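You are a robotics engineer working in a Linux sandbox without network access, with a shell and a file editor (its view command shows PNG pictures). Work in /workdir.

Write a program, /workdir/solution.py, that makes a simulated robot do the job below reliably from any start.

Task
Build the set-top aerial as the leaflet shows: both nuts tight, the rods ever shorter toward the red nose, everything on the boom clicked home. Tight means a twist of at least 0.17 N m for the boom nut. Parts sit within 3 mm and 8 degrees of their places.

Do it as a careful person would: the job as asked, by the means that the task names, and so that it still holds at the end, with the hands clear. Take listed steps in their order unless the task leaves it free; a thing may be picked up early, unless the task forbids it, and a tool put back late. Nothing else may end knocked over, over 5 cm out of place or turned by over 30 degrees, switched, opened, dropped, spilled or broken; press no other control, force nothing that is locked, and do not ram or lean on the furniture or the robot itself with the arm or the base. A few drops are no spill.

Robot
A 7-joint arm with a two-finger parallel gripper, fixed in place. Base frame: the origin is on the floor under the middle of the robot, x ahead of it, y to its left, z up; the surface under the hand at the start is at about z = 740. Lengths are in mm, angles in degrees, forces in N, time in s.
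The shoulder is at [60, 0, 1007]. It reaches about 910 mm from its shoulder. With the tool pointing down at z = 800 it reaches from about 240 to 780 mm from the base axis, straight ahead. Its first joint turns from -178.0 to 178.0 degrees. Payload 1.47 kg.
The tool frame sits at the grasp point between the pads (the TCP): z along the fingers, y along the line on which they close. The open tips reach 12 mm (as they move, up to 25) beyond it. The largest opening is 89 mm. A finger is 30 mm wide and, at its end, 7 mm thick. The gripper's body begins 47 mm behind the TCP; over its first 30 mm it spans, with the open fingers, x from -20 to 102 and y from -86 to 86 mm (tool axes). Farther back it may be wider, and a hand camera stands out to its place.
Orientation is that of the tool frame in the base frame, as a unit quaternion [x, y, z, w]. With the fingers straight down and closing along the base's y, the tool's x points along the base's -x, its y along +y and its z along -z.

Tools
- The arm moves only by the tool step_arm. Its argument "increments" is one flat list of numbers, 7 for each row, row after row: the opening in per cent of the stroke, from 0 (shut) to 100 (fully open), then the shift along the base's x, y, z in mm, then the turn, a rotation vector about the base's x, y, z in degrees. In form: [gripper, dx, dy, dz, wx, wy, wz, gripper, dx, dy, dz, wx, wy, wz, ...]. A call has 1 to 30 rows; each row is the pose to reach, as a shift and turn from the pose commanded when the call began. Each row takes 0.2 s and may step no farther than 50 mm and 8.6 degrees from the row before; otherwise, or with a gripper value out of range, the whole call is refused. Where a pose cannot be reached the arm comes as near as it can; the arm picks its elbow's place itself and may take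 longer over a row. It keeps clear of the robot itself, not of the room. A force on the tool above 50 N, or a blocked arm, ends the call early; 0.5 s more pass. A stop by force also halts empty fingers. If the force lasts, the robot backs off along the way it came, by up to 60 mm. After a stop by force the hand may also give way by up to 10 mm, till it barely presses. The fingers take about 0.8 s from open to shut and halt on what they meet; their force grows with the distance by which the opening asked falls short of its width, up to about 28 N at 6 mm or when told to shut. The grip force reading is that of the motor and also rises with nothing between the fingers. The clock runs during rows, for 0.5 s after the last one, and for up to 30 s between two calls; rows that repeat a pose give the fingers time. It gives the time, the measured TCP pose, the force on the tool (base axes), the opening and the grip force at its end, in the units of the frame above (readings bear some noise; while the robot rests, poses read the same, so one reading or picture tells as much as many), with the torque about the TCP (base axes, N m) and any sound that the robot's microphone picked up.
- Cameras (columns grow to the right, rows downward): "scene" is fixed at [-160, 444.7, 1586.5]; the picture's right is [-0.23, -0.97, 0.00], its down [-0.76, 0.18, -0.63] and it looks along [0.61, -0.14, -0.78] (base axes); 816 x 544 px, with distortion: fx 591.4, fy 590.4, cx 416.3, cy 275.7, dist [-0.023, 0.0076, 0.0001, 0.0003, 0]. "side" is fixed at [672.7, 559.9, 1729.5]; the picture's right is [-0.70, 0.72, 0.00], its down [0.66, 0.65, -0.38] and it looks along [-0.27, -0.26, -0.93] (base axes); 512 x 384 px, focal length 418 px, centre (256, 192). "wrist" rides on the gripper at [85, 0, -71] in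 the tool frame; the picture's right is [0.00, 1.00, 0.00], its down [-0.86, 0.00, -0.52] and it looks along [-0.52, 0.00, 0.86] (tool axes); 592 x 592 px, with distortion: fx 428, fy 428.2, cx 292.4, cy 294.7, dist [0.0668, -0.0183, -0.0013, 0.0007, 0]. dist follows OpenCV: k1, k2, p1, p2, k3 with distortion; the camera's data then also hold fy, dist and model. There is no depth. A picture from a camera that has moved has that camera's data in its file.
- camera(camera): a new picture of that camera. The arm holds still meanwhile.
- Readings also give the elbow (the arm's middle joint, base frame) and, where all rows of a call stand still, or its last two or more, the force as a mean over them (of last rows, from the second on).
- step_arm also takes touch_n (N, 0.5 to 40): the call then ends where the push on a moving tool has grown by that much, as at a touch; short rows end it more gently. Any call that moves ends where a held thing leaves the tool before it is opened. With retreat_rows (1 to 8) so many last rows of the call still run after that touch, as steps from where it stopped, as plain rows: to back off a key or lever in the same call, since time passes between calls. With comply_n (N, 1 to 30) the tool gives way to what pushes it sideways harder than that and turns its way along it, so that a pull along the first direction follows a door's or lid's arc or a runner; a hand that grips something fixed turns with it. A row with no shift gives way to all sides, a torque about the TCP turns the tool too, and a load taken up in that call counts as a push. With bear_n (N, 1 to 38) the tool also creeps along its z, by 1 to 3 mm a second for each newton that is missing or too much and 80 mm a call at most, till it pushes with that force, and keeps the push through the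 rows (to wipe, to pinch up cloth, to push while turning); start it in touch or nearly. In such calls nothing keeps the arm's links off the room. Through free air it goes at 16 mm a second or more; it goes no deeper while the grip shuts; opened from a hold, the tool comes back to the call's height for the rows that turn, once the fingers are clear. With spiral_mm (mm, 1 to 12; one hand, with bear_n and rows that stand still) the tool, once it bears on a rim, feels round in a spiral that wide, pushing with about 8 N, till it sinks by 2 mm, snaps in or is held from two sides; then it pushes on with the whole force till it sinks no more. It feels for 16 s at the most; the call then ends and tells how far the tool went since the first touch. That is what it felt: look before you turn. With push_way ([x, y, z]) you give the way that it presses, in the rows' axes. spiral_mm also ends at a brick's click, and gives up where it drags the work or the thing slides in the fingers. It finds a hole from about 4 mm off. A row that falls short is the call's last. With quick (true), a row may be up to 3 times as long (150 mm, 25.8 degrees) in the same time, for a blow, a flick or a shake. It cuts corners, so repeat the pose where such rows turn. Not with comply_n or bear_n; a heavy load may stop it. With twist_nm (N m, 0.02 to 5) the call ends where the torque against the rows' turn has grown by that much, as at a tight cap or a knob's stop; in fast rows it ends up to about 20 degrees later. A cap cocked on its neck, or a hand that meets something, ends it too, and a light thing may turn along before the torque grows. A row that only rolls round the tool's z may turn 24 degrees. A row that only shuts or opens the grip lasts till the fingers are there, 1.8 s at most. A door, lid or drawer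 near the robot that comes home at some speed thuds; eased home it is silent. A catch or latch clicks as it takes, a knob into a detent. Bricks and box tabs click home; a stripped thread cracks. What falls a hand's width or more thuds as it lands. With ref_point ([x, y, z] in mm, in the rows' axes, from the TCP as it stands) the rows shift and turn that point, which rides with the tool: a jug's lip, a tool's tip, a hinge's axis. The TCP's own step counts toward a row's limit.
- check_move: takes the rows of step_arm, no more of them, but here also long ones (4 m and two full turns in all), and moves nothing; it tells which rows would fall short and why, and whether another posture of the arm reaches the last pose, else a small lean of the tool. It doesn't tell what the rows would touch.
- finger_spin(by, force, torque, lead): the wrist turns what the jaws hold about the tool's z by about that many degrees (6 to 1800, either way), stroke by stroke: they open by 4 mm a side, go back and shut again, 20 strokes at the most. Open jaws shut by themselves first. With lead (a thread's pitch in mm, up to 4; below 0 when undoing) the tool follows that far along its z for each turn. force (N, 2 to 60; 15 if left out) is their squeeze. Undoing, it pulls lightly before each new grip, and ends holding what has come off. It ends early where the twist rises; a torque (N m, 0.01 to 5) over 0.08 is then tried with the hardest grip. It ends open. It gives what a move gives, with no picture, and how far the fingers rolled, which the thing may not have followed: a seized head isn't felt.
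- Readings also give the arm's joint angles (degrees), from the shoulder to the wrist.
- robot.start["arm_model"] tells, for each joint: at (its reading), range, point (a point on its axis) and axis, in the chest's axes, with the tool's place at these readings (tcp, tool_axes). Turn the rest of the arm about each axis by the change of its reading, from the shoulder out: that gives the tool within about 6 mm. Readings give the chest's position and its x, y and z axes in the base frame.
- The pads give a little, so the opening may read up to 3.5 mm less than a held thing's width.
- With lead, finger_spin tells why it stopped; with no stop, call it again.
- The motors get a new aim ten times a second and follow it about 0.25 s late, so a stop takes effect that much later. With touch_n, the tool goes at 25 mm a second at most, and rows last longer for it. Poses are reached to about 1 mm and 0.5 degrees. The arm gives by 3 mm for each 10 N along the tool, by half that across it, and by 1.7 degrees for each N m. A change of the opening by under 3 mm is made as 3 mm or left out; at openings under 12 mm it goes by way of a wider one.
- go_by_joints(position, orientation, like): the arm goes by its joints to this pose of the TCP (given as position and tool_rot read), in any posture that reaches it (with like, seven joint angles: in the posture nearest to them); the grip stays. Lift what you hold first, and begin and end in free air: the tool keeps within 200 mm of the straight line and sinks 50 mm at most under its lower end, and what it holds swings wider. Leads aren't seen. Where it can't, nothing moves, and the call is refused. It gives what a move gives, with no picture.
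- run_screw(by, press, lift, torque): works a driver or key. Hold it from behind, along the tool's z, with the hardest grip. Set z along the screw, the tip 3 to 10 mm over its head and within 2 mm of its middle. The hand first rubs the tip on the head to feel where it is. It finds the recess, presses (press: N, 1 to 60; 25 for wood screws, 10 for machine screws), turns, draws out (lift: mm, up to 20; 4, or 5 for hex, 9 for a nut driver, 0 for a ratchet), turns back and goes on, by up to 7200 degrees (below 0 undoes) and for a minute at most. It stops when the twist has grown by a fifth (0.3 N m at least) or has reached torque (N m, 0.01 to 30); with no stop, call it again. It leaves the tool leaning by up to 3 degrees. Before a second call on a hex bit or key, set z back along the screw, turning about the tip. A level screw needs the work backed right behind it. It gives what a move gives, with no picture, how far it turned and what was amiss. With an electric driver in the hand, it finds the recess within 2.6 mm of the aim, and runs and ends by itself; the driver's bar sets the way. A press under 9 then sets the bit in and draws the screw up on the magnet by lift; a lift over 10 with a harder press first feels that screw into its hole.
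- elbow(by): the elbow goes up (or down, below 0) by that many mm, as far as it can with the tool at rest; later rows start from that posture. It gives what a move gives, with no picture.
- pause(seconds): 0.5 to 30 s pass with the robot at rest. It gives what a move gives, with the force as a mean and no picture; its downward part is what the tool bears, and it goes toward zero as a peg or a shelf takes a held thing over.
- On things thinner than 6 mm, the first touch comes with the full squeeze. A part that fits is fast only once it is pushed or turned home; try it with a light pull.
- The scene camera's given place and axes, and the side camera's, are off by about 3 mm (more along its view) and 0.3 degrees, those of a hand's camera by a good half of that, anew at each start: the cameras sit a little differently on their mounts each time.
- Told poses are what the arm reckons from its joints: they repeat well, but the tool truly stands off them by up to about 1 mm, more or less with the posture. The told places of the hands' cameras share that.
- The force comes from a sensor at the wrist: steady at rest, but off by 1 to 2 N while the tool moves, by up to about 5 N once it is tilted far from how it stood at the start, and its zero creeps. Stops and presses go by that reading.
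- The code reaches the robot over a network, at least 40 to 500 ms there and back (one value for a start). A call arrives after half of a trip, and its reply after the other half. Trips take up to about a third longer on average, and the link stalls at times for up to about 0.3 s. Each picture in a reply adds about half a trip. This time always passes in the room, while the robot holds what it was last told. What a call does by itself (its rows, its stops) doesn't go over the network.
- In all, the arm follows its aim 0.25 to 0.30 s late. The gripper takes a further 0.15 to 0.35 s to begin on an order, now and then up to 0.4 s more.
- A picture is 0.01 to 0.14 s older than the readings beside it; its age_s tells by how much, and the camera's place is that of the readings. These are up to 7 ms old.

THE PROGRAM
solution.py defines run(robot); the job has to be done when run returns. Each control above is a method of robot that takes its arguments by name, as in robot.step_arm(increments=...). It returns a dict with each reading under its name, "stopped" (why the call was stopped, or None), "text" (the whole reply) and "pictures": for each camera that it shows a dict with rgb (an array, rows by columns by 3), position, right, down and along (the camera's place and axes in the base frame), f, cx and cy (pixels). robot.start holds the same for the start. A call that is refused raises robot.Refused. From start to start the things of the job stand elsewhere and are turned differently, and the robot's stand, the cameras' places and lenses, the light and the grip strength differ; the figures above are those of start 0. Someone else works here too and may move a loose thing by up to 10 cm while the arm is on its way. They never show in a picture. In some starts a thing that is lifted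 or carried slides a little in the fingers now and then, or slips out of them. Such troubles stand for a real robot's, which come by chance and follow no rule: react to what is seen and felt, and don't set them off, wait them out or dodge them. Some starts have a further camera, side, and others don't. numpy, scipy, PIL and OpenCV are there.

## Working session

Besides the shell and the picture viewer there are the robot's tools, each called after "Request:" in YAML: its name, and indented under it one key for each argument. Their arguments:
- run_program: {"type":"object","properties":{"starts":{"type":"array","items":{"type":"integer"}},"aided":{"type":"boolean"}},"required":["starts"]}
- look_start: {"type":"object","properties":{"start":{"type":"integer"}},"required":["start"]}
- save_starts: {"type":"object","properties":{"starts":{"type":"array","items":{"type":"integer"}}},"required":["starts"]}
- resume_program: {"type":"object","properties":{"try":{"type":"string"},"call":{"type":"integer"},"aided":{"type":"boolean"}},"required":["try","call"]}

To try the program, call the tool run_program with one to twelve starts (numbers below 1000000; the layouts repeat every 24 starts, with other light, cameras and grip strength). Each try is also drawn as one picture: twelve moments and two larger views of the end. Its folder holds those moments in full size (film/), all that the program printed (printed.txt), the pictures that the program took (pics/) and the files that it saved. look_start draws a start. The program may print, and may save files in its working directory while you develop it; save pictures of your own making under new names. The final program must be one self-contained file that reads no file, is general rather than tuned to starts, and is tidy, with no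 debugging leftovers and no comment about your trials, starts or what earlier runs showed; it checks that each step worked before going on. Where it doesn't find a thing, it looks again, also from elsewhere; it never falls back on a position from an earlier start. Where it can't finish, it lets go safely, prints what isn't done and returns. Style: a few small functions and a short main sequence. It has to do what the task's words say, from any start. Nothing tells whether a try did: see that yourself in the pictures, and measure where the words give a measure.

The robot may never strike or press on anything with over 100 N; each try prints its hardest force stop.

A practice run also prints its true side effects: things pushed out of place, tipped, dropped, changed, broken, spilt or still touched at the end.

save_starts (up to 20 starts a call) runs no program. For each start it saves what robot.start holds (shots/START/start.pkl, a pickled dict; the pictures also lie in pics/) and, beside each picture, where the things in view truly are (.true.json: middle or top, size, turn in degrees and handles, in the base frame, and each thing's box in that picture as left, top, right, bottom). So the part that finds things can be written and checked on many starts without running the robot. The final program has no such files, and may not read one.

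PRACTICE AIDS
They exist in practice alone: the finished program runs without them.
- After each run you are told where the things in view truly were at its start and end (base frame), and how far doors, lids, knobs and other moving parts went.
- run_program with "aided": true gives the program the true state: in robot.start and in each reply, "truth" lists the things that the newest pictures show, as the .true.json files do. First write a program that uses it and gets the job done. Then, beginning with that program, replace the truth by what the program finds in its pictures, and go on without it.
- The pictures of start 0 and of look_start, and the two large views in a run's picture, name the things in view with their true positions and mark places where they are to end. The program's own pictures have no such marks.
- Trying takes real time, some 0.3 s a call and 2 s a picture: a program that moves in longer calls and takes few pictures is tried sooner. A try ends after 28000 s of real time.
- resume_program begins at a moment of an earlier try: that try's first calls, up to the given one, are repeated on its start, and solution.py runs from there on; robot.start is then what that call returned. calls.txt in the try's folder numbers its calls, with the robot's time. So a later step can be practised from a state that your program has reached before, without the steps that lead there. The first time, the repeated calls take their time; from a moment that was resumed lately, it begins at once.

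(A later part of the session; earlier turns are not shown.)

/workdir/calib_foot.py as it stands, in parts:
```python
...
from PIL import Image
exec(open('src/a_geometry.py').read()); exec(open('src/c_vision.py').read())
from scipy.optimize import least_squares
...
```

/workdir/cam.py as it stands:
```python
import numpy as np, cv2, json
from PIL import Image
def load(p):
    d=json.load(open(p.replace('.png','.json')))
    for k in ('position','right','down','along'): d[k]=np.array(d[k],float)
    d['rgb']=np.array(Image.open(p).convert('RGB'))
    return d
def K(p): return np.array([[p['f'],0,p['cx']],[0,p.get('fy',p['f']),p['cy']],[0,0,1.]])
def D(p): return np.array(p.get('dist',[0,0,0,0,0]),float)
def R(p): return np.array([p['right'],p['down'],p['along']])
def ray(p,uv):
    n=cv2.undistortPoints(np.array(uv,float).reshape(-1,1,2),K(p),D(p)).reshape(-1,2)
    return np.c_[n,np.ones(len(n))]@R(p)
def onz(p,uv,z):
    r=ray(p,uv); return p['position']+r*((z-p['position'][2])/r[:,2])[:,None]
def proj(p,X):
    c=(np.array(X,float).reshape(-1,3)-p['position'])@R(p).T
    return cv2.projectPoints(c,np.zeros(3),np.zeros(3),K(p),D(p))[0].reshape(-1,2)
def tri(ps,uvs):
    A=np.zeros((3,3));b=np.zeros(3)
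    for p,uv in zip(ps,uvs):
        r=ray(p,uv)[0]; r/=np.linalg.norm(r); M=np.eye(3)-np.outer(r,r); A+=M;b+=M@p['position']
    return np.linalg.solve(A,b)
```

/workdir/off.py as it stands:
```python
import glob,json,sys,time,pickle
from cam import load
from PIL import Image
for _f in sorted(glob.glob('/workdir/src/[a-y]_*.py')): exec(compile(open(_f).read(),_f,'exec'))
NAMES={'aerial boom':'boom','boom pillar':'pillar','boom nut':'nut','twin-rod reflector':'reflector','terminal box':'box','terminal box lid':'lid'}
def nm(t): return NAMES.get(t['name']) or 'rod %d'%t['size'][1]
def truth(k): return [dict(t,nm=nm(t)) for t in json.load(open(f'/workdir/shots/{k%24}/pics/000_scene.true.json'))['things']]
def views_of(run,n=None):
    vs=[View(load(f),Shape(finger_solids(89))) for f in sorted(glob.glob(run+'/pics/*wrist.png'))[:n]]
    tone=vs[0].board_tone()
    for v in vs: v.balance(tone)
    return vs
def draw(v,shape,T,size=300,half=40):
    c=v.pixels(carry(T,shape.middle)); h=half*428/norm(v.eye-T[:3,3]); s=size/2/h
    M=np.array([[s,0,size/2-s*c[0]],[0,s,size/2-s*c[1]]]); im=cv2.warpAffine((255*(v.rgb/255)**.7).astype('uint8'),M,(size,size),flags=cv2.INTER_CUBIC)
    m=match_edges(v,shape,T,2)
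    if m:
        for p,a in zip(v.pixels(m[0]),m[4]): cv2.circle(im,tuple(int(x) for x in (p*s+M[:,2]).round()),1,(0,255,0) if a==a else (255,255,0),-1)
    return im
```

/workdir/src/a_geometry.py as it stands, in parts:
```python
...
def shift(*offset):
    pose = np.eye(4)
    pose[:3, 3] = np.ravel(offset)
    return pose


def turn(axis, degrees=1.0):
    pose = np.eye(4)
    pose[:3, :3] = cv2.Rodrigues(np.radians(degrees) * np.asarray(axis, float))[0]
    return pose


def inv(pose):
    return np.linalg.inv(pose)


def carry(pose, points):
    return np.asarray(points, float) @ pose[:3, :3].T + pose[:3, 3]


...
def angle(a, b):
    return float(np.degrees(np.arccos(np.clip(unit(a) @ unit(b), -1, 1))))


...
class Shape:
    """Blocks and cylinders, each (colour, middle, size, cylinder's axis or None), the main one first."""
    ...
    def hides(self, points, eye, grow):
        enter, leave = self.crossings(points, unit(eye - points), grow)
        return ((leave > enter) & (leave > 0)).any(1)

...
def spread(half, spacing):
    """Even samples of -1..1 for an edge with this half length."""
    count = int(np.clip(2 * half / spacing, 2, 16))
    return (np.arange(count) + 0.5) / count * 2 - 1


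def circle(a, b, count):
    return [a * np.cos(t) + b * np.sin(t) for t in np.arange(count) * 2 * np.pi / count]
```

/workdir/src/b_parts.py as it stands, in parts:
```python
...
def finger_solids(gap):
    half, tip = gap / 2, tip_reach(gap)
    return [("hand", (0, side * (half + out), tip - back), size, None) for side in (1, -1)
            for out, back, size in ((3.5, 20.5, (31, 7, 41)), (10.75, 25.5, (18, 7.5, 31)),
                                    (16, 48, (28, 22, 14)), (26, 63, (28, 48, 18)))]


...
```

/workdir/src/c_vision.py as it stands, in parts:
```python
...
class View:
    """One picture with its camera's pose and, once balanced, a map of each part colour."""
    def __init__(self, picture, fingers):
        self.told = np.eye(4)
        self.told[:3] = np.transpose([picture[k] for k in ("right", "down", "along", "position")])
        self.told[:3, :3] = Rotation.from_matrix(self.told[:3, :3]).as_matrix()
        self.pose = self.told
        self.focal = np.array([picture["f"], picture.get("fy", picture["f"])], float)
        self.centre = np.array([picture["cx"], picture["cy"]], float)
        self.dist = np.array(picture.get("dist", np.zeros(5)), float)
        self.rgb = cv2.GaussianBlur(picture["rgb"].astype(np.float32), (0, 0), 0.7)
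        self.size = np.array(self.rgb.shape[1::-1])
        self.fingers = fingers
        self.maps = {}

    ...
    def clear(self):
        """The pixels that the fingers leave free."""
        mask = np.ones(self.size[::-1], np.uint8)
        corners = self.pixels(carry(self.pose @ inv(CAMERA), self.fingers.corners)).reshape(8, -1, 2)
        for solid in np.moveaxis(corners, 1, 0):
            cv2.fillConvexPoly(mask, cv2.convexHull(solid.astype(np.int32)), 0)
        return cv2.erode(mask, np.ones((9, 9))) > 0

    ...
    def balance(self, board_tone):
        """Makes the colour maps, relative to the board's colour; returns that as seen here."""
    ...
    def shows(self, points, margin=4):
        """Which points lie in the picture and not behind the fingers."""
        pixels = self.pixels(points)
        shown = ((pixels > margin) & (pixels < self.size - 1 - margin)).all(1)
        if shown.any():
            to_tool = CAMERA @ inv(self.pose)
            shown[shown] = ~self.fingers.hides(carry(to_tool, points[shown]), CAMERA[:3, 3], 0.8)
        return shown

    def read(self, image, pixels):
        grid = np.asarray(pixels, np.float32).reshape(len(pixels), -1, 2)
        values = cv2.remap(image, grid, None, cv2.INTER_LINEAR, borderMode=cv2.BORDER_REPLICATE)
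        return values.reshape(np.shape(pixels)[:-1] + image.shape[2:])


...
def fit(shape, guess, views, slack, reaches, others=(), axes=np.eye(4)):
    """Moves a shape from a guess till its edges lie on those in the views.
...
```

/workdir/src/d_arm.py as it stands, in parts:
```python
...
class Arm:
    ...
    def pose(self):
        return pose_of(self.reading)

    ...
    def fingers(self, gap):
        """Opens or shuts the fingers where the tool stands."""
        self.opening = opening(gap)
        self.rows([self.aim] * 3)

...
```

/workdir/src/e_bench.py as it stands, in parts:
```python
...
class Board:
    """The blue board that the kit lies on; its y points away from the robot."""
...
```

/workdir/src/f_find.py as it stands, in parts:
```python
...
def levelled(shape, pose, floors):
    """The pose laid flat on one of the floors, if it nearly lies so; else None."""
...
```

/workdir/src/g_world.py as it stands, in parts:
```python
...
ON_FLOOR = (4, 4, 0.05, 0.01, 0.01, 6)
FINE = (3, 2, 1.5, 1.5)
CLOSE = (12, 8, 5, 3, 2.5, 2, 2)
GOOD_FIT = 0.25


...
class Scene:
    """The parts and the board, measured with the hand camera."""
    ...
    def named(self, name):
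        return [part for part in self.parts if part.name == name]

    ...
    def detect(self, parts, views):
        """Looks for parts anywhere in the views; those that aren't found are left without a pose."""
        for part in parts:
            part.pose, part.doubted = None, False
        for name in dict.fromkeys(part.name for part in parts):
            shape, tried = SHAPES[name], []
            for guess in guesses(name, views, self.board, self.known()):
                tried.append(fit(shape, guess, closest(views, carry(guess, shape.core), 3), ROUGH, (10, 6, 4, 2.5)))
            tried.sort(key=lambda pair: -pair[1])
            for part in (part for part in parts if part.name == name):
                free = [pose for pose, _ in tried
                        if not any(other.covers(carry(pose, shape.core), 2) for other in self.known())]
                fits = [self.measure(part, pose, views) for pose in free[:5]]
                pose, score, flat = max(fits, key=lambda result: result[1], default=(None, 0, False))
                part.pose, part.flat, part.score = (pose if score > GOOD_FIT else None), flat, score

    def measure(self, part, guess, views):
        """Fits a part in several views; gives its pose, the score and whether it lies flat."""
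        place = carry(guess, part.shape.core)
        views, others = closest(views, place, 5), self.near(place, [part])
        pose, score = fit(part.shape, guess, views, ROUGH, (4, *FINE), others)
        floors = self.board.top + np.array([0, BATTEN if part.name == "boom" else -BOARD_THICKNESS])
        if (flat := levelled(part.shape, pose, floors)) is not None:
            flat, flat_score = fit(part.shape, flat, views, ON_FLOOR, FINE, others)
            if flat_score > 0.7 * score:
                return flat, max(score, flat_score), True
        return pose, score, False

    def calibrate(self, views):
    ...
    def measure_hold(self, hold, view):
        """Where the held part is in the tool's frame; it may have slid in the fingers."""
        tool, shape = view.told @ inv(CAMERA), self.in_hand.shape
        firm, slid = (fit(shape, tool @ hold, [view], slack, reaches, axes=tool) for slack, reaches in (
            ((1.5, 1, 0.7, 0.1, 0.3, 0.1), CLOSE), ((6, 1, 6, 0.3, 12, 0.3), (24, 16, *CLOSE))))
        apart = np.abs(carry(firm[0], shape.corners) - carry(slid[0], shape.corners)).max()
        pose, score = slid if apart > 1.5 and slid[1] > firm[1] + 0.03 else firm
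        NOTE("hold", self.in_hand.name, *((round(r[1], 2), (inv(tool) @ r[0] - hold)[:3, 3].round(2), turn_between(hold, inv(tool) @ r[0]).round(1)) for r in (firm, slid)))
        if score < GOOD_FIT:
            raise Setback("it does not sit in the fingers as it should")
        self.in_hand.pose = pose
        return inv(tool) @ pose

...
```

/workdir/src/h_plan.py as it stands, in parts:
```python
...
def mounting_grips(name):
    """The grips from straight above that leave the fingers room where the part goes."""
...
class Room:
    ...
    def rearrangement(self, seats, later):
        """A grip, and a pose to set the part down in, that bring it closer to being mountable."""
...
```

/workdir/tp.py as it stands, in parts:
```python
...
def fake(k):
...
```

View /workdir/v/m1.png

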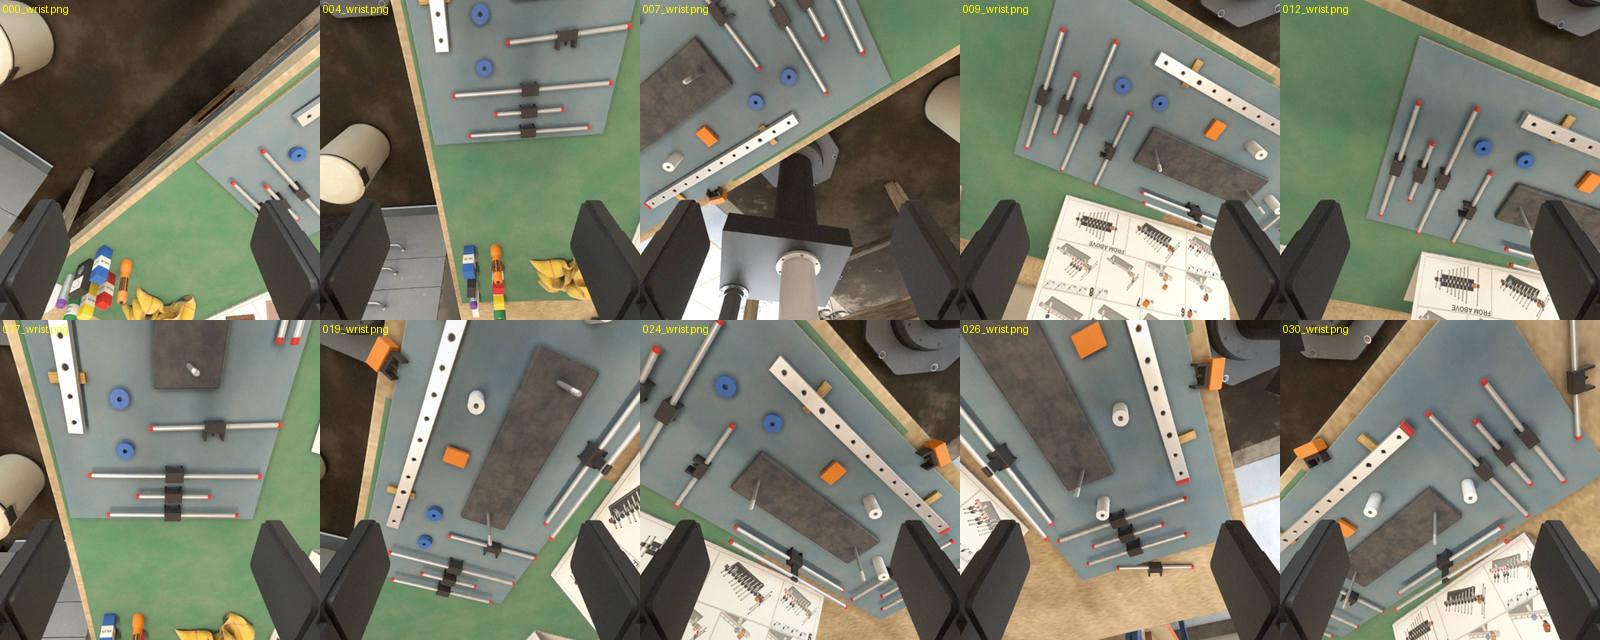

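```bash
cd /workdir; grep -n camera runs/013_start48/calls.txt | cut -c1-100 | sed -n '10,50p' | tr '\n' ';'; head -12 runs/013_start48/calls.txt | cut -c1-200; python3 - <<'E'
import glob,json
print([ (f.split('/')[-1][:3]) for f in sorted(glob.glob('/workdir/runs/013_start48/pics/*wrist.json'))])
print(json.load(open('/workdir/runs/013_start48/pics/055_wrist.json')))
E
```

```text
25:25 55.6 s camera;30:30 67.4 s camera;32:32 69.6 s camera;35:35 79.4 s camera;37:37 82.4 s camera;42:42 94.8 s camera;50:50 133.7 s camera;60:60 148.0 s camera;69:69 164.6 s camera;73:73 169.5 s camera;81:81 180.4 s camera;83:83 181.6 s camera;91:91 198.6 s camera;95:95 205.5 s camera;107:107 222.5 s camera;110:110 232.2 s camera;114:114 239.2 s camera;118:118 246.6 s camera;126:126 258.3 s camera;129:129 268.9 s camera;133:133 275.9 s camera;137:137 283.1 s camera;147:147 295.9 s camera;153:153 305.5 s camera;156:156 309.5 s camera;163:163 319.7 s camera;166:166 329.5 s camera;168:168 334.6 s camera;171:171 339.8 s camera;181:181 355.1 s camera;201:201 530.0 s camera;204:204 535.0 s camera;210:210 544.9 s camera;213:213 554.5 s camera;215:215 559.6 s camera;218:218 566.1 s camera;234:234 596.5 s camera;237:237 606.2 s camera;239:239 611.2 s camera;242:242 616.0 s camera;251:251 632.7 s camera;1 2.4 s go_by_joints
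2 3.3 s step_arm
3 3.5 s camera
4 7.3 s step_arm
5 7.4 s camera
6 11.4 s step_arm
7 11.6 s camera
8 14.0 s step_arm
9 14.2 s camera
10 19.0 s step_arm
11 23.7 s step_arm
12 23.9 s camera
['000', '003', '006', '008', '011', '015', '017', '021', '024', '028', '032', '039', '041', '045', '048', '055', '065', '077', '087', '092', '101', '103', '112', '117', '130', '134', '138', '143', '152', '155', '160', '164', '175', '182', '185', '192', '196', '198', '201', '212', '236', '239', '245', '248', '251', '254', '271', '274', '276', '279', '289', '292', '294', '297', '308', '319', '328', '339', '347', '359', '367', '379', '387', '398', '407', '418', '427', '438', '446', '458', '466']
{'position': [498.1, 302.0, 1073.5], 'right': [0.6146, 0.7889, 0.0028], 'down': [0.676, -0.5285, 0.5136], 'along': [0.4066, -0.3138, -0.858], 'f': 428.0, 'cx': 292.4, 'cy': 294.7, 'fy': 428.2, 'dist': [0.0668, -0.0183, -0.0013, 0.0007, 0], 'model': 'radial', 'age_s': 0.031}
```

```bash
cd /workdir; cat > pm.py <<'E'
import sys,glob,re
from PIL import Image, ImageDraw
import numpy as np
def picmap(run):
    calls=[int(l.split()[0]) for l in open(run+'/calls.txt') if l.strip().endswith('camera')]
    pics=[f for f in sorted(glob.glob(run+'/pics/*wrist.png'),key=lambda f:int(f.split('/')[-1].split('_')[0]))]
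    pics=pics[1:]
    return dict(zip(calls[len(calls)-len(pics):],pics))
if __name__=='__main__':
    run=glob.glob(f'/workdir/runs/{sys.argv[1]}*')[0]; m=picmap(run); cs=[int(a) for a in sys.argv[2:]]
    size=592 if len(cs)<=3 else 480 if len(cs)<=6 else 380; cols=min(len(cs),3 if len(cs)<=6 else 4)
    W=Image.new('RGB',(size*cols,size*((len(cs)+cols-1)//cols)))
    for i,c in enumerate(cs):
        c=min(m,key=lambda k:abs(k-c)); a=Image.open(m[c]).convert('RGB').resize((size,size),Image.LANCZOS)
        a=Image.fromarray((255*(np.array(a)/255.)**0.7).astype('uint8')); ImageDraw.Draw(a).text((3,3),str(c),fill=(255,255,0)); W.paste(a,(i%cols*size,i//cols*size))
    W.save('/workdir/v/p.png')
E
python3 pm.py 013 60 81 147 181 269 201
```

```text
(no output)
```

View /workdir/v/p.png

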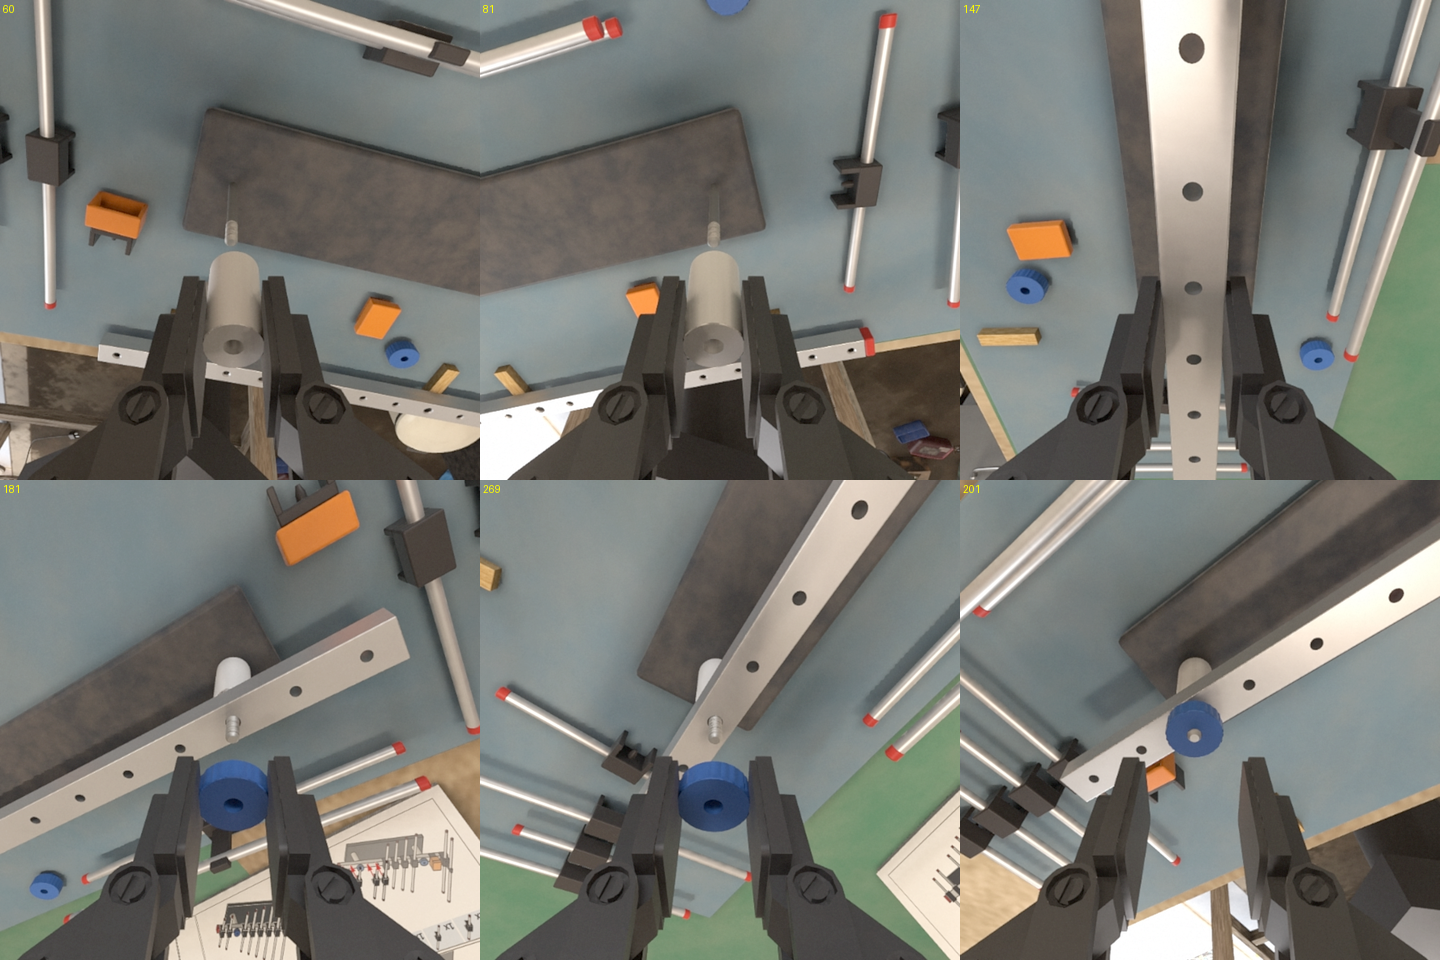

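```bash
cd /workdir; cat > ov.py <<'E'
exec(open('off.py').read())
from pm import picmap
def ctx(run):
    run=glob.glob(f'/workdir/runs/{run}*')[0]; sc=pickle.load(open(run+'/scene.pkl','rb')); return run,sc,picmap(run)
def view(m,sc,c,gap):
    v=View(load(m[c]),Shape(finger_solids(gap))); v.pose=v.told@sc['mounting']; v.balance(sc['tone']); return v
E
cat > t1.py <<'E'
exec(open('ov.py').read())
run,sc,m=ctx('013')
ims=[]
for c,name,gap in ((60,'pillar',20),(81,'pillar',20),(181,'nut',24),(269,'nut',24)):
    v=view(m,sc,c,gap); tool=v.told@inv(CAMERA); g=mounting_grips(name)[0]; sh=SHAPES[name]
    T,s=fit(sh,tool@inv(g.tool),[v],(1.5,1,0.1,.1,.1,.1),CLOSE,axes=tool)
    print(name,s,(inv(tool)@T-inv(g.tool))[:3,3].round(2))
    ims.append(draw(v,sh,T,480,24))
Image.fromarray(np.hstack(ims)).save('v/p.png')
E
OPENBLAS_NUM_THREADS=1 python3 t1.py; python3 - <<'E'
import json,collections
c=collections.Counter()
for k in range(24):
    T=json.load(open(f'/workdir/shots/{k}/pics/000_scene.true.json'))['things']
    print(k,[(t['name'].split()[-1]+(str(t['size'][1]) if 'rod' in t['name'] else ''),t['tilt']) for t in T if t['tilt']>3])
E
```

```text
pillar 0.6167684587998485 [-0.74 -0.22 -0.  ]
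pillar 0.5510880962472027 [-0.46 -0.16  0.  ]
nut 0.8161996931365426 [-0.99 -0.25 -0.01]
nut 0.9278690833631859 [-1.51 -0.09 -0.01]
0 [('rod180.0', 90), ('box', 90)]
1 [('rod160.0', 90), ('box', 100)]
2 []
3 [('rod220.0', 175), ('rod160.0', 90), ('box', 90)]
4 [('box', 101)]
5 [('rod240.0', 90), ('rod160.0', 71), ('box', 90)]
6 [('rod180.0', 90)]
7 [('rod240.0', 90), ('box', 77)]
8 [('rod160.0', 114), ('box', 90)]
9 [('box', 90)]
10 [('rod160.0', 90), ('rod140.0', 90), ('box', 100)]
11 [('rod160.0', 90), ('box', 90)]
12 [('rod220.0', 115), ('rod200.0', 90), ('rod160.0', 90)]
13 [('box', 90)]
14 [('rod220.0', 90), ('rod180.0', 90), ('box', 90)]
15 [('rod200.0', 90), ('rod160.0', 90), ('rod140.0', 90)]
16 [('rod220.0', 90)]
17 [('box', 90)]
18 [('rod200.0', 90), ('box', 109)]
19 [('rod220.0', 90), ('rod160.0', 90)]
20 [('box', 102)]
21 [('rod160.0', 90)]
22 [('rod180.0', 90), ('rod160.0', 90), ('box', 101)]
23 []
```

View /workdir/v/p.png

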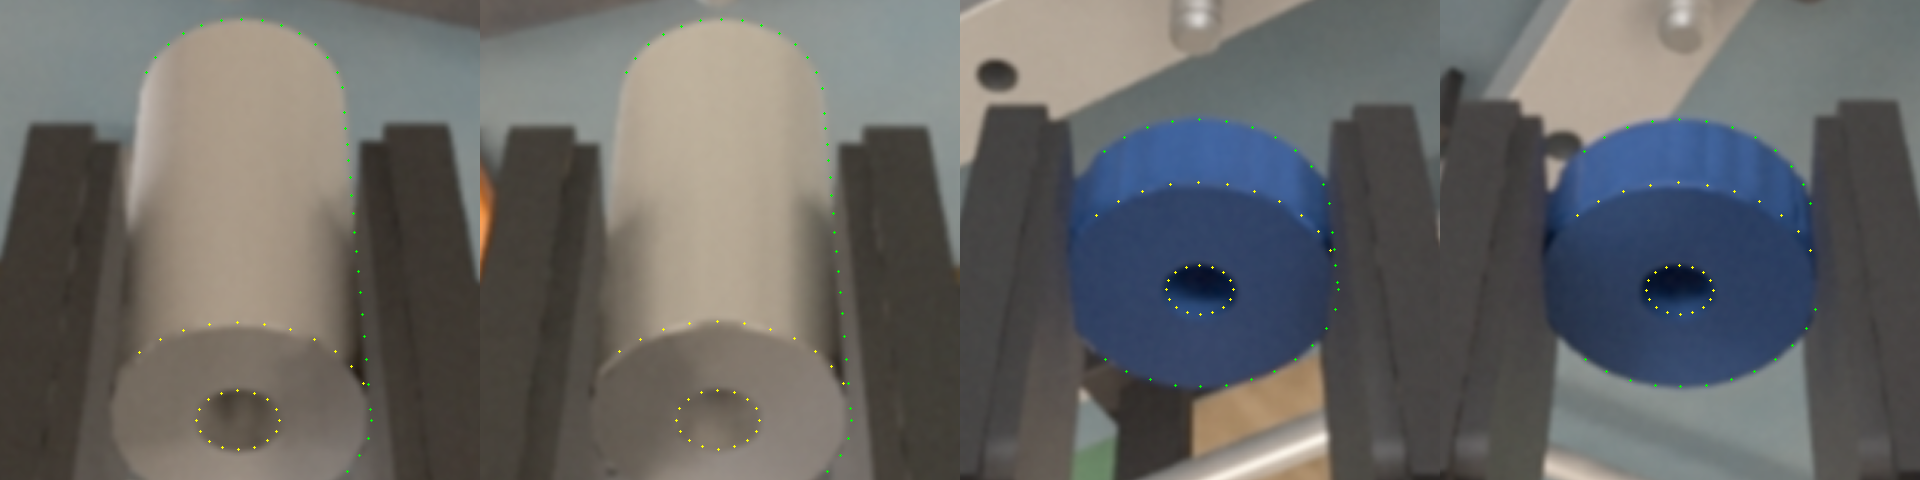

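```bash
cd /workdir; ls runs; for f in runs/*/log.txt runs/*/printed.txt; do if grep -q -i -E "spin|rolled" $f 2>/dev/null; then echo "== $f"; grep -i -E "nut|spin|rolled" $f | sed 's/array//g; s/np.float64//g' | cut -c1-200 | head -14; fi; done 2>/dev/null | grep -v "^\[" | head -70; cat tp.py
```

```text
003_start0
004_start0
005_start22
006_start0
006_start3
007_start0
007_start22
007_start3
007_start8
008_start22
009_start0
010_start0
011_start0
012_start28
012_start32
012_start46
013_start48
== runs/009_start0/log.txt
nut down [437.6, 263.9, 777.1] F [-0.1, 0.0, -0.2] T [-0.01, -0.02, 0.0] gap 44.7 0.0  ["joints allow a turn about the tool's z of"]
nut grip [437.5, 263.9, 777.0] F [-0.1, 0.1, -0.4] T [-0.02, -0.02, 0.0] gap 23.1 27.9 mean force: [-0.14, 0.08, -0.21] ['mean force', "joints allow a turn about the tool's z of"]
nut lift [438.0, 264.2, 817.3] F [-0.2, -0.3, -0.3] T [0.03, -0.04, 0.0] gap 23.1 27.8  ["joints allow a turn about the tool's z of"]
nut touch 860.5 [391.8, 478.9, 858.1] F [0.0, 0.0, -0.5] T [-0.04, -0.01, 0.0] gap 23.1 27.9 stopped in row 6: the force on the tool changed by as much as was asked; the commanded pose now lies on the
spin [391.8, 478.3, 854.7] F [0.1, 0.1, -0.3] T [-0.03, 0.02, 0.0] gap 35.3 0.0 mean force: [0.11, 0.05, -0.31] | fingers rolled: 900.0 | strokes: 6 ['mean force', 'fingers rolled', 'strokes']
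spin [391.8, 477.9, 852.2] F [0.2, 0.3, -0.3] T [-0.05, 0.03, 0.0] gap 35.3 0.0 mean force: [0.07, 0.12, -0.42] | fingers rolled: 890.0 | strokes: 6 ['mean force', 'fingers rolled', 'strokes']
spin [392.1, 478.5, 849.7] F [0.2, -0.2, -0.4] T [0.01, 0.04, 0.0] gap 35.3 0.0 mean force: [0.13, 0.05, -0.4] | fingers rolled: 606.0 | strokes: 6 | stopped: the twist at the wrist rose to the torque
nut open [392.2, 478.4, 849.7] F [0.4, -0.1, -0.4] T [0.0, 0.06, 0.0] gap 45.1 0.1 mean force: [0.31, -0.15, -0.41] ['mean force', "joints allow a turn about the tool's z of"]
nut down [642.0, 365.6, 777.2] F [0.2, -0.1, 0.1] T [-0.01, 0.02, 0.01] gap 45.1 0.1  ["joints allow a turn about the tool's z of"]
nut grip [641.9, 365.5, 777.0] F [0.2, -0.2, 0.1] T [0.01, 0.03, 0.01] gap 24.8 28.2 mean force: [0.2, -0.16, -0.08] ['mean force', "joints allow a turn about the tool's z of"]
nut lift [641.6, 365.9, 816.7] F [0.3, 0.0, -0.8] T [-0.02, 0.04, 0.0] gap 24.8 27.8  ["joints allow a turn about the tool's z of"]
nut touch 860.5 [548.4, 321.5, 858.1] F [0.3, -0.2, -0.3] T [0.0, 0.06, 0.0] gap 24.8 27.8 stopped in row 5: the force on the tool changed by as much as was asked; the commanded pose now lies on the r
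spin [548.5, 320.4, 855.5] F [0.4, -0.1, 0.0] T [-0.01, 0.06, 0.0] gap 37.6 0.0 mean force: [0.33, 0.12, -0.15] | fingers rolled: 499.0 | strokes: 7 ['mean force', 'fingers rolled', 'strokes']
spin [548.3, 320.5, 853.7] F [0.2, 0.2, -0.1] T [-0.05, 0.03, 0.01] gap 37.6 0.2 mean force: [0.27, 0.21, -0.04] | fingers rolled: 900.0 | strokes: 6 ['mean force', 'fingers rolled', 'strokes']
== runs/010_start0/log.txt
spin [548.8, 320.7, 843.8] F [0.3, -0.1, -0.3] T [0.0, 0.05, 0.01] gap 37.2 0.0 mean force: [0.28, -0.1, -0.26] | fingers rolled: 900.0 | strokes: 6 ['mean force', 'fingers rolled', 'strokes']
spin again [548.9, 321.2, 844.1] F [0.3, -0.1, -0.5] T [0.0, 0.06, 0.01] gap 37.2 0.0 mean force: [0.22, -0.15, -0.35] | fingers rolled: 10.0 | strokes: 2 | stopped: the twist at the wrist rose to the
nut open [548.9, 321.2, 844.1] F [0.4, -0.3, -0.4] T [0.03, 0.04, 0.01] gap 45.1 0.1 mean force: [0.25, -0.19, -0.38] ['mean force', "joints allow a turn about the tool's z of"]
== runs/011_start0/log.txt
spin [548.7, 320.7, 842.6] F [0.6, 0.3, -0.3] T [-0.05, 0.08, 0.01] gap 36.3 0.0 mean force: [0.66, 0.17, -0.21] | fingers rolled: 870.0 | strokes: 7 | stopped: the twist at the wrist rose to the torq
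spin 0.25 [548.8, 320.8, 842.5] F [0.5, 0.3, -0.2] T [-0.06, 0.07, 0.01] gap 35.3 0.1 mean force: [0.41, 0.25, -0.24] | fingers rolled: 1.0 | strokes: 2 | stopped: the twist at the wrist rose to the t
spin 0.3 [548.9, 321.0, 842.4] F [0.4, 0.0, -0.5] T [-0.02, 0.06, 0.01] gap 35.3 0.0 mean force: [0.37, 0.11, -0.51] | fingers rolled: 1.0 | strokes: 2 | stopped: the twist at the wrist rose to the to
spin 0.4 [548.9, 321.2, 842.1] F [0.3, 0.3, -0.5] T [-0.06, 0.03, 0.0] gap 35.3 0.2 mean force: [0.3, 0.22, -0.55] | fingers rolled: 1.0 | strokes: 2 | stopped: the twist at the wrist rose to the torq
spin 0.5 [548.9, 321.3, 841.5] F [0.5, -0.1, -0.1] T [0.01, 0.06, 0.01] gap 35.3 0.0 mean force: [0.34, -0.02, -0.21] | fingers rolled: 1.0 | strokes: 2 | stopped: the twist at the wrist rose to the t
spin 0.7 [548.6, 321.0, 841.1] F [0.4, 0.1, -0.4] T [-0.04, 0.05, 0.0] gap 35.3 0.0 mean force: [0.37, 0.05, -0.47] | fingers rolled: 180.0 | strokes: 3 ['mean force', 'fingers rolled', 'strokes']
nut open [548.6, 320.9, 841.1] F [0.4, 0.0, -0.4] T [-0.02, 0.05, 0.0] gap 45.1 0.0 mean force: [0.42, 0.06, -0.44] ['mean force', "joints allow a turn about the tool's z of"]
== runs/013_start48/log.txt
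foot:0.48/0 boom:0.54/0 reflector:0.62/0 rod 260:0.68/0 rod 240:0.62/0 rod 220:0.69/0 rod 200:0.64/0 rod 180:0.61/90 rod 160:0.64/0 rod 140:0.65/0 rod 120:0.65/0 box:0.55/90 lid:0.76/0 nut:0.83*/128 n
exec(open('off.py').read())
# offline planning on the true layouts
def fake(k):
    st=pickle.load(open(f'shots/{k}/start.pkl','rb'))
    class R: start=st
    arm=Arm(R); S=Scene(arm); T=truth(k)
    B=Board.__new__(Board); B.top=748; B.half=np.array([360,163.])
    slots={'rod 260':258,'rod 240':-222,'rod 220':334,'rod 200':-298,'rod 180':220,'rod 160':-336,'rod 140':-260,'rod 120':296}
    U=unit(np.array([1.,-1,0])); V=unit(np.array([1.,1,0]))
    c=np.median([np.array(t['centre'])-U*slots[t['nm']]-V*27 for t in T if t['nm'] in slots],0)
    B.pose=shift(c[0],c[1],0)@turn(Z,-45); S.board=B
    area=B.area(0); loc=carry(inv(B.pose),area)
    S.fixtures=np.r_[area[(np.abs(np.abs(loc[...,0])-128)<6)&(np.abs(loc[...,1]+121)<23)]+Z*8,area[B.overhang(area)>-2.5]]
    S.named('foot')[0].pose=B.pose@shift(0,27,748)
    for t in T:
        p=next(p for p in S.named(t['nm']) if p.pose is None)
        p.pose=shift(t['centre'])@turn(Z,t['yaw'])@turn(Y,t['tilt']*SIGN)@shift(-p.shape.middle)
        if p.name!='boom':
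            p.pose=shift(Z*(t['foot_top_z'][0] if t['tilt'] in(0,90) else p.cloud[:,2].min())-Z*p.cloud[:,2].min())@p.pose
    return S
def seats_of(S,p,n):
    F=S.named('foot')[0].pose; Bm=F@shift(0,0,54)
    if p.name=='pillar': return [F@shift(STUDS[n],0,14)@turn(Z,a) for a in range(0,360,45)]
    if p.name=='nut': return [F@shift(STUDS[n],0,68)@turn(Z,a) for a in range(0,360,45)]
    if p.name=='boom': return [Bm]
    if p.name=='lid': return [Bm@shift(-143,0,3.3+26.1)@turn(Z,a) for a in (0,180)]
    return [Bm@shift(SEATS[p.name],0,3.3)@turn(Z,a) for a in (0,180)]
SIGN=-1 if '-m' in sys.argv else 1
for k in [int(a) for a in sys.argv[1:] if a[0]!='-']:
    S=fake(k); out=[]
    for name in ('pillar','boom','nut','box','lid','reflector',*RODS):
        for n,p in enumerate(S.named(name)):
            seats=seats_of(S,p,n)
            for step in range(5):
                t=time.time(); room=Room(S,p); g=room.mounting_grip(p.pose,seats)
                if g: 
                    if g.cost>1: out.append(f'{name}:c{g.cost:.0f}')
                    break
                tilt=angle(p.pose[:3,2],Z)
                try: g,pose=room.rearrangement(seats)
                except Setback: out.append(f'{name} FAIL tilt {tilt:.0f} r {norm(p.place[:2]-(60,0)):.0f} {time.time()-t:.0f}s'); break
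                a=(p.pose@g.tool)[:3,2]; b=(pose@g.tool)[:3,2]; nt=angle(pose[:3,2],Z)
                out.append(f'{name} {tilt:.0f}>{nt:.0f} lean {angle(a,-Z):.0f}>{angle(b,-Z):.0f} @{carry(inv(S.board.pose),pose[:3,3])[:2].round().astype(int)} {time.time()-t:.0f}s')
                if nt<30: pose=stood_up(pose)
                elif nt<135: pose=nudge(pose,np.r_[0,0,0,unit(np.cross(pose[:3,2],Z))*(nt-90)],pose[:3,3])
                p.pose=pose; p.pose=shift(Z*(748-p.cloud[:,2].min()))@pose
            p.pose=seats[0]
    print(k,' | '.join(out),flush=True)
```

```bash
cd /workdir; python3 - <<'E'
import re
def sub(f,a,b,n=1):
    s=open(f).read(); assert s.count(a)>=1,(f,a); open(f,'w').write(s.replace(a,b)) 
sub('src/a_geometry.py',"count = int(np.clip(2 * half / spacing, 2, 16))","count = int(np.clip(2 * half / spacing, 2, max(16, half / 4)))")
sub('src/c_vision.py',"""            to_tool = CAMERA @ inv(self.pose)
            shown[shown] = ~self.fingers.hides(carry(to_tool, points[shown]), CAMERA[:3, 3], 0.8)""",
"""            to_tool = inv(self.tool)
            shown[shown] = ~self.fingers.hides(carry(to_tool, points[shown]), carry(to_tool, self.eye), 0.5)""")
sub('src/c_vision.py',"        self.pose = self.told\n","        self.pose, self.tool = self.told, self.told @ inv(CAMERA)\n")
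sub('src/c_vision.py',"carry(self.pose @ inv(CAMERA), self.fingers.corners)","carry(self.tool, self.fingers.corners)")
sub('src/g_world.py',"tool, shape = view.told @ inv(CAMERA), self.in_hand.shape","tool, shape = view.tool, self.in_hand.shape")
sub('src/g_world.py',"""            tried.sort(key=lambda pair: -pair[1])
""","""            tried.sort(key=lambda pair: -pair[1] * (LEANING if self.laid_flat(name, pair[0]) is None else 1))
""")
sub('src/g_world.py',"""        floors = self.board.top + np.array([0, BATTEN if part.name == "boom" else -BOARD_THICKNESS])
        if (flat := levelled(part.shape, pose, floors)) is not None:
            flat, flat_score = fit(part.shape, flat, views, ON_FLOOR, FINE, others)
            if flat_score > 0.7 * score:
                return flat, max(score, flat_score), True
        return pose, score, False
""","""        if (flat := self.laid_flat(part.name, pose)) is not None:
            flat, flat_score = fit(part.shape, flat, views, ON_FLOOR, (3, *FINE), others)
            if flat_score > LEANING * score:
                return flat, flat_score, True
        return pose, LEANING * score, False

    def laid_flat(self, name, pose):
        floors = self.board.top + np.array([0, BATTEN if name == "boom" else -BOARD_THICKNESS])
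        return levelled(SHAPES[name], pose, floors)
""")
sub('src/g_world.py',"GOOD_FIT = 0.25\n","GOOD_FIT, LEANING = 0.25, 0.7\n")
sub('tp.py',"room.rearrangement(seats)","room.rearrangement(seats,room)")
E
cat > t2.py <<'E'
exec(open('ov.py').read())
run,sc,m=ctx('013')
S=Scene(None); B=Board.__new__(Board); B.__dict__=sc['board']; S.board=B
for cs in ((210,213,215),(163,166,168),(234,237,239)):
    vs=[view(m,sc,c,38) for c in cs]
    n=S.named('nut'); 
    for p in S.parts: p.pose=None
    S.detect(n,vs)
    print([(round(p.score,2),p.flat,round(angle(p.pose[:3,2],Z)),p.pose[:3,3].round(1)) for p in n if p.pose is not None])
    for p in n:
        if p.pose is None: continue
        for roll in (0,180):
            g=shift(p.place)@turn(X,roll)@shift(-p.shape.core); g=shift(Z*(B.top-carry(g,p.shape.cloud)[:,2].min()))@g
            print('   ',roll,round(fit(p.shape,g,vs,ON_FLOOR,(4,3,*FINE))[1],2),end='')
        print()
E
export OPENBLAS_NUM_THREADS=1; python3 t2.py & python3 td.py runs/013_start48 runs/012_start28 2>&1 | tail -22; wait
```

```text
[(0.8, True, 0, array([643.2, 367. , 748.3]))]
    0 0.81    180 0.4
[(0.88, True, 0, array([438.8, 264.2, 748.3])), (0.76, True, 0, array([643.6, 367.1, 748.3]))]
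    0 0.88    180 0.37
    0 0.78    180 0.54
[(0.89, True, 0, array([353. , 333.3, 748.3])), (0.59, False, 1, array([392.7, 479.2, 816.9]))]
    0 0.9    180 0.42
    0 0.01    180 0.01
runs/013_start48 48.2
  first  0.24 0.11 0.39 0.30 0.29 0.48 0.54 0.38 0.60 0.54 0.17 0.25 0.28 0.29 0.32 0.27 0.25
  he [ 0.99 -1.5   1.1 ] [-0.12 -0.02  0.07] 60.1
  foot 0.30 True [471.1 400.1 748. ] 134.8
  boom MISSING 0.16 [[358.0, 274.0, 763.0]]
  rod 220 0.48 flat False err [ 1.3  0.  11.3] tilt 175/0 BAD
  rod 120 MISSING 0.17 [[674.0, 182.0, 760.0]]
  lid 0.30 flat True err [-3.9 -5.4 -0.2] tilt 0/0 BAD
  nut 0.35 flat False err [-252.7  516.1   88.9] tilt 93/0 BAD
  nut 0.27 flat False err [ 186.3 -538.    10.1] tilt 87/0 BAD
  pillar 0.27 flat False err [ 644.4 -166.8   27.2] tilt 86/0 BAD
  pillar 0.27 flat False err [ 501.8 -580.6   23.1] tilt 65/0 BAD
  scores 0.30 0.16 0.56 0.43 0.69 0.48 0.70 0.49 0.69 0.72 0.17 0.43 0.30 0.35 0.27 0.27 0.27
runs/012_start28 22.4
  first  0.37 0.44 0.39 0.50 0.27 0.51 0.31 0.54 0.32 0.33 0.52 0.27 0.33 0.60 0.39 0.34 0.31
  he [ 1.61 -0.37  0.63] [ 0.08  0.05 -0.18] 25.6
  foot 0.65 True [503.8 435.6 748. ] 135.1
  rod 200 0.66 flat True err [-2.6  0.2  0.3] tilt 0/0 BAD
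  rod 160 0.70 flat True err [-2.6  1.1  0.3] tilt 0/0 BAD
  scores 0.65 0.90 0.71 0.73 0.76 0.69 0.66 0.77 0.70 0.74 0.73 0.55 0.88 0.85 0.81 0.94 0.93
```

```bash
cd /workdir; export OPENBLAS_NUM_THREADS=1; (timeout 560 python3 tp.py 0 1 2 3 4 5 6 7 8 9 10 11 > v/tp1.txt 2>&1 &  timeout 560 python3 tp.py 12 13 14 15 16 17 18 19 20 21 22 23 > v/tp2.txt 2>&1; wait); cat v/tp1.txt v/tp2.txt | cut -c1-420
```

```text
0 box 90>8 lean 15>67 @[ -53 -105] 0s | rod 240 0>0 lean 20>20 @[  -2 -105] 1s | rod 180 90>15 lean 20>55 @[-295 -105] 1s
1 nut 0>0 lean 15>15 @[ -50 -105] 1s | box 100>0 lean 30>70 @[ -50 -105] 0s | reflector 0>0 lean 0>0 @[ -50 -105] 1s | rod 240 0>0 lean 20>20 @[  -2 -105] 1s | rod 180 0>0 lean 0>0 @[ 202 -105] 1s | rod 160 90>15 lean 20>55 @[-306 -107] 1s
2 reflector 0>0 lean 10>10 @[ -50 -105] 1s | rod 240 0>0 lean 20>20 @[  -2 -105] 2s | rod 220 0>0 lean 0>0 @[  22 -105] 1s | rod 200 0>0 lean 0>0 @[  58 -105] 1s | rod 180 0>0 lean 0>0 @[ 202 -105] 1s | rod 160 0>0 lean 15>15 @[ 202 -105] 1s | rod 140 0>0 lean 0>0 @[ 202 -105] 1s
3 box 90>90 lean 15>15 @[ -48 -130] 1s | box 90>8 lean 15>67 @[ -53 -105] 0s | lid 0>0 lean 15>15 @[ -50 -105] 0s | rod 240 0>0 lean 20>20 @[  -2 -105] 1s | rod 220 175>95 lean 0>85 @[  12 -120] 1s | rod 220 90>0 lean 30>60 @[  22 -105] 1s | rod 180 0>0 lean 0>0 @[ 202 -105] 1s | rod 160 90>8 lean 30>52 @[-304 -105] 1s
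4 nut 0>0 lean 15>15 @[-50 -81] 2s | box 101>101 lean 11>11 @[ -48 -129] 0s | box 90>8 lean 15>67 @[ -53 -105] 0s | reflector 0>0 lean 0>0 @[ -50 -105] 1s | rod 240 0>0 lean 20>20 @[  -2 -105] 1s | rod 180 0>0 lean 0>0 @[-290 -105] 1s
5 box 90>90 lean 0>0 @[ -60 -127] 0s | box 90>8 lean 15>67 @[ -53 -105] 0s | reflector 0>0 lean 0>0 @[ -50 -105] 1s | rod 240 90>90 lean 15>15 @[ -11 -120] 2s | rod 240 90>15 lean 20>55 @[ 279 -105] 1s | rod 180 0>0 lean 0>0 @[-302 -105] 1s | rod 160 71>0 lean 20>51 @[-302 -105] 1s
6 rod 240 0>0 lean 20>20 @[ 202 -105] 1s | rod 180 90>90 lean 0>0 @[-278 -118] 1s | rod 180 90>15 lean 20>55 @[-290 -110] 1s
7 box 77>0 lean 15>62 @[ -50 -105] 0s | lid 0>0 lean 15>15 @[ -50 -105] 0s | rod 240 90>15 lean 20>55 @[-242 -110] 1s | rod 180 0>0 lean 0>0 @[-290 -105] 1s
8 boom:c2 | nut 0>0 lean 15>15 @[ -62 -105] 2s | box 90>90 lean 15>15 @[ -64 -130] 1s | box 90>8 lean 15>67 @[ -65 -105] 0s | rod 240 0>0 lean 20>20 @[  -2 -105] 1s | rod 180 0>0 lean 0>0 @[ 202 -105] 1s | rod 160 FAIL tilt 114 r 803 3s
9 nut 0>0 lean 15>15 @[ -50 -105] 2s | box 90>0 lean 30>60 @[ -50 -105] 0s | rod 240 0>0 lean 20>20 @[  -2 -105] 2s | rod 180 0>0 lean 0>0 @[ 202 -105] 1s | rod 160 0>0 lean 0>0 @[ 202 -105] 1s
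10 nut FAIL tilt 0 r 577 14s | box 100>100 lean 0>0 @[ -58 -128] 0s | box 90>8 lean 15>67 @[ -53 -105] 0s | rod 240 0>0 lean 20>20 @[  -2 -105] 1s | rod 180 0>0 lean 0>0 @[ 202 -105] 1s | rod 160 90>15 lean 20>55 @[ 204 -101] 1s | rod 140 90>90 lean 0>0 @[-291 -119] 1s | rod 140 90>15 lean 20>55 @[-306 -107] 1s
11 box FAIL tilt 90 r 561 1s | rod 240 0>0 lean 20>20 @[ -2 -81] 1s | rod 180 0>0 lean 0>0 @[ 202 -105] 1s | rod 160 90>15 lean 20>55 @[-307 -105] 1s
12 nut 0>0 lean 15>15 @[-302 -105] 0s | rod 240 0>0 lean 20>20 @[-302 -105] 1s | rod 220 115>90 lean 20>5 @[-290 -118] 1s | rod 220 90>15 lean 20>55 @[-306 -107] 1s | rod 200 90>8 lean 30>52 @[-304 -106] 1s | rod 180 0>0 lean 0>0 @[-302 -105] 1s | rod 160 90>15 lean 41>52 @[-300 -109] 2s
13 box 90>90 lean 0>0 @[ -55 -129] 0s | box 90>8 lean 15>67 @[ -53 -105] 0s | rod 240 0>0 lean 20>20 @[  -2 -105] 1s | rod 180 0>0 lean 0>0 @[-290 -105] 1s
14 boom:c2 | box 90>8 lean 15>67 @[ -53 -105] 0s | rod 240 0>0 lean 20>20 @[  -2 -105] 2s | rod 220 90>8 lean 30>52 @[  21 -107] 1s | rod 180 90>15 lean 20>55 @[-290 -110] 1s
15 nut 0>0 lean 15>15 @[-170  -57] 3s | rod 240 0>0 lean 20>20 @[ -2 -93] 1s | rod 200 90>90 lean 0>0 @[ 284 -120] 1s | rod 200 90>15 lean 20>55 @[ 276 -101] 1s | rod 180 0>0 lean 0>0 @[ 214 -105] 1s | rod 160 90>15 lean 20>55 @[ 214 -100] 1s | rod 140 90>15 lean 20>55 @[-306 -107] 1s
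16 nut 0>0 lean 0>0 @[  46 -105] 1s | rod 240 0>0 lean 20>20 @[  -2 -105] 1s | rod 220 90>15 lean 20>55 @[  24 -109] 1s | rod 180 0>0 lean 0>0 @[-290 -105] 1s
17 boom:c2 | nut 0>0 lean 15>15 @[ 70 -81] 2s | box 90>90 lean 15>15 @[  55 -100] 0s | box 90>8 lean 15>67 @[ 67 -81] 0s | reflector 0>0 lean 10>10 @[ -50 -105] 1s | rod 240 0>0 lean 20>20 @[  -2 -105] 1s | rod 180 0>0 lean 0>0 @[-290 -105] 1s
18 box 109>90 lean 0>19 @[ -58 -128] 0s | box 90>8 lean 15>67 @[ -53 -105] 0s | rod 240 0>0 lean 20>20 @[-290 -105] 1s | rod 200 90>90 lean 0>0 @[-279 -119] 1s | rod 200 90>8 lean 33>54 @[-291 -107] 1s | rod 180 0>0 lean 0>0 @[-290 -105] 1s
19 nut 0>0 lean 15>15 @[166 -57] 2s | nut FAIL tilt 0 r 641 7s | reflector 0>0 lean 0>0 @[ -50 -105] 1s | rod 240 0>0 lean 20>20 @[  -2 -105] 1s | rod 220 90>15 lean 20>55 @[  24 -109] 1s | rod 180 0>0 lean 0>0 @[ 202 -105] 1s | rod 160 90>15 lean 20>55 @[-306 -107] 1s
20 nut 0>0 lean 15>15 @[ -50 -105] 2s | box 102>0 lean 30>72 @[-26 -69] 1s | rod 240 0>0 lean 20>20 @[  -2 -105] 1s | rod 180 0>0 lean 0>0 @[-290 -105] 1s
21 nut 0>0 lean 15>15 @[166 -57] 2s | rod 240 0>0 lean 20>20 @[ -2 -81] 1s | rod 180 0>0 lean 0>0 @[ 202 -105] 1s | rod 160 90>8 lean 30>52 @[-304 -105] 1s
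22 box 101>101 lean 0>0 @[ -62 -102] 0s | box 90>8 lean 15>67 @[193 -83] 0s | rod 240 0>0 lean 20>20 @[ 202 -105] 1s | rod 180 90>15 lean 20>55 @[-307 -105] 1s | rod 160 90>90 lean 0>0 @[-293 -120] 1s | rod 160 90>8 lean 33>54 @[-304 -105] 1s
23 rod 240 0>0 lean 20>20 @[ 22 -93] 1s | rod 180 0>0 lean 0>0 @[-290 -105] 1s
```

```bash
cd /workdir; export OPENBLAS_NUM_THREADS=1; cat > t3.py <<'E'
import sys; ks=[int(a) for a in sys.argv[1:]]; sys.argv=sys.argv[:1]
exec(open('tp.py').read())
ims=[]
for k in ks:
    S=fake(k); im=np.full((440,860,3),255,np.uint8)
    def P(p): q=carry(inv(S.board.pose),p); return np.c_[430+q[:,0],220-q[:,1]].astype(int)
    for x,y in P(S.fixtures): cv2.circle(im,(x,y),1,(150,150,250),-1)
    for p in S.parts:
        col={'nut':(0,0,255),'box':(255,120,0),'lid':(255,180,0),'foot':(120,120,120)}.get(p.name,(0,0,0))
        for x,y in P(p.cloud): cv2.circle(im,(x,y),1,col,-1)
    c=P(np.array([[60,0,0.]]))[0]; cv2.circle(im,tuple(c),720,(0,200,0),1); cv2.putText(im,str(k),(5,25),0,1,(0,0,0),2)
    ims.append(im)
Image.fromarray(np.vstack([np.hstack(ims[i:i+2]) for i in range(0,len(ims),2)])).save('v/p.png')
E
python3 t3.py 8 10 11 19
```

```text
(no output)
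```

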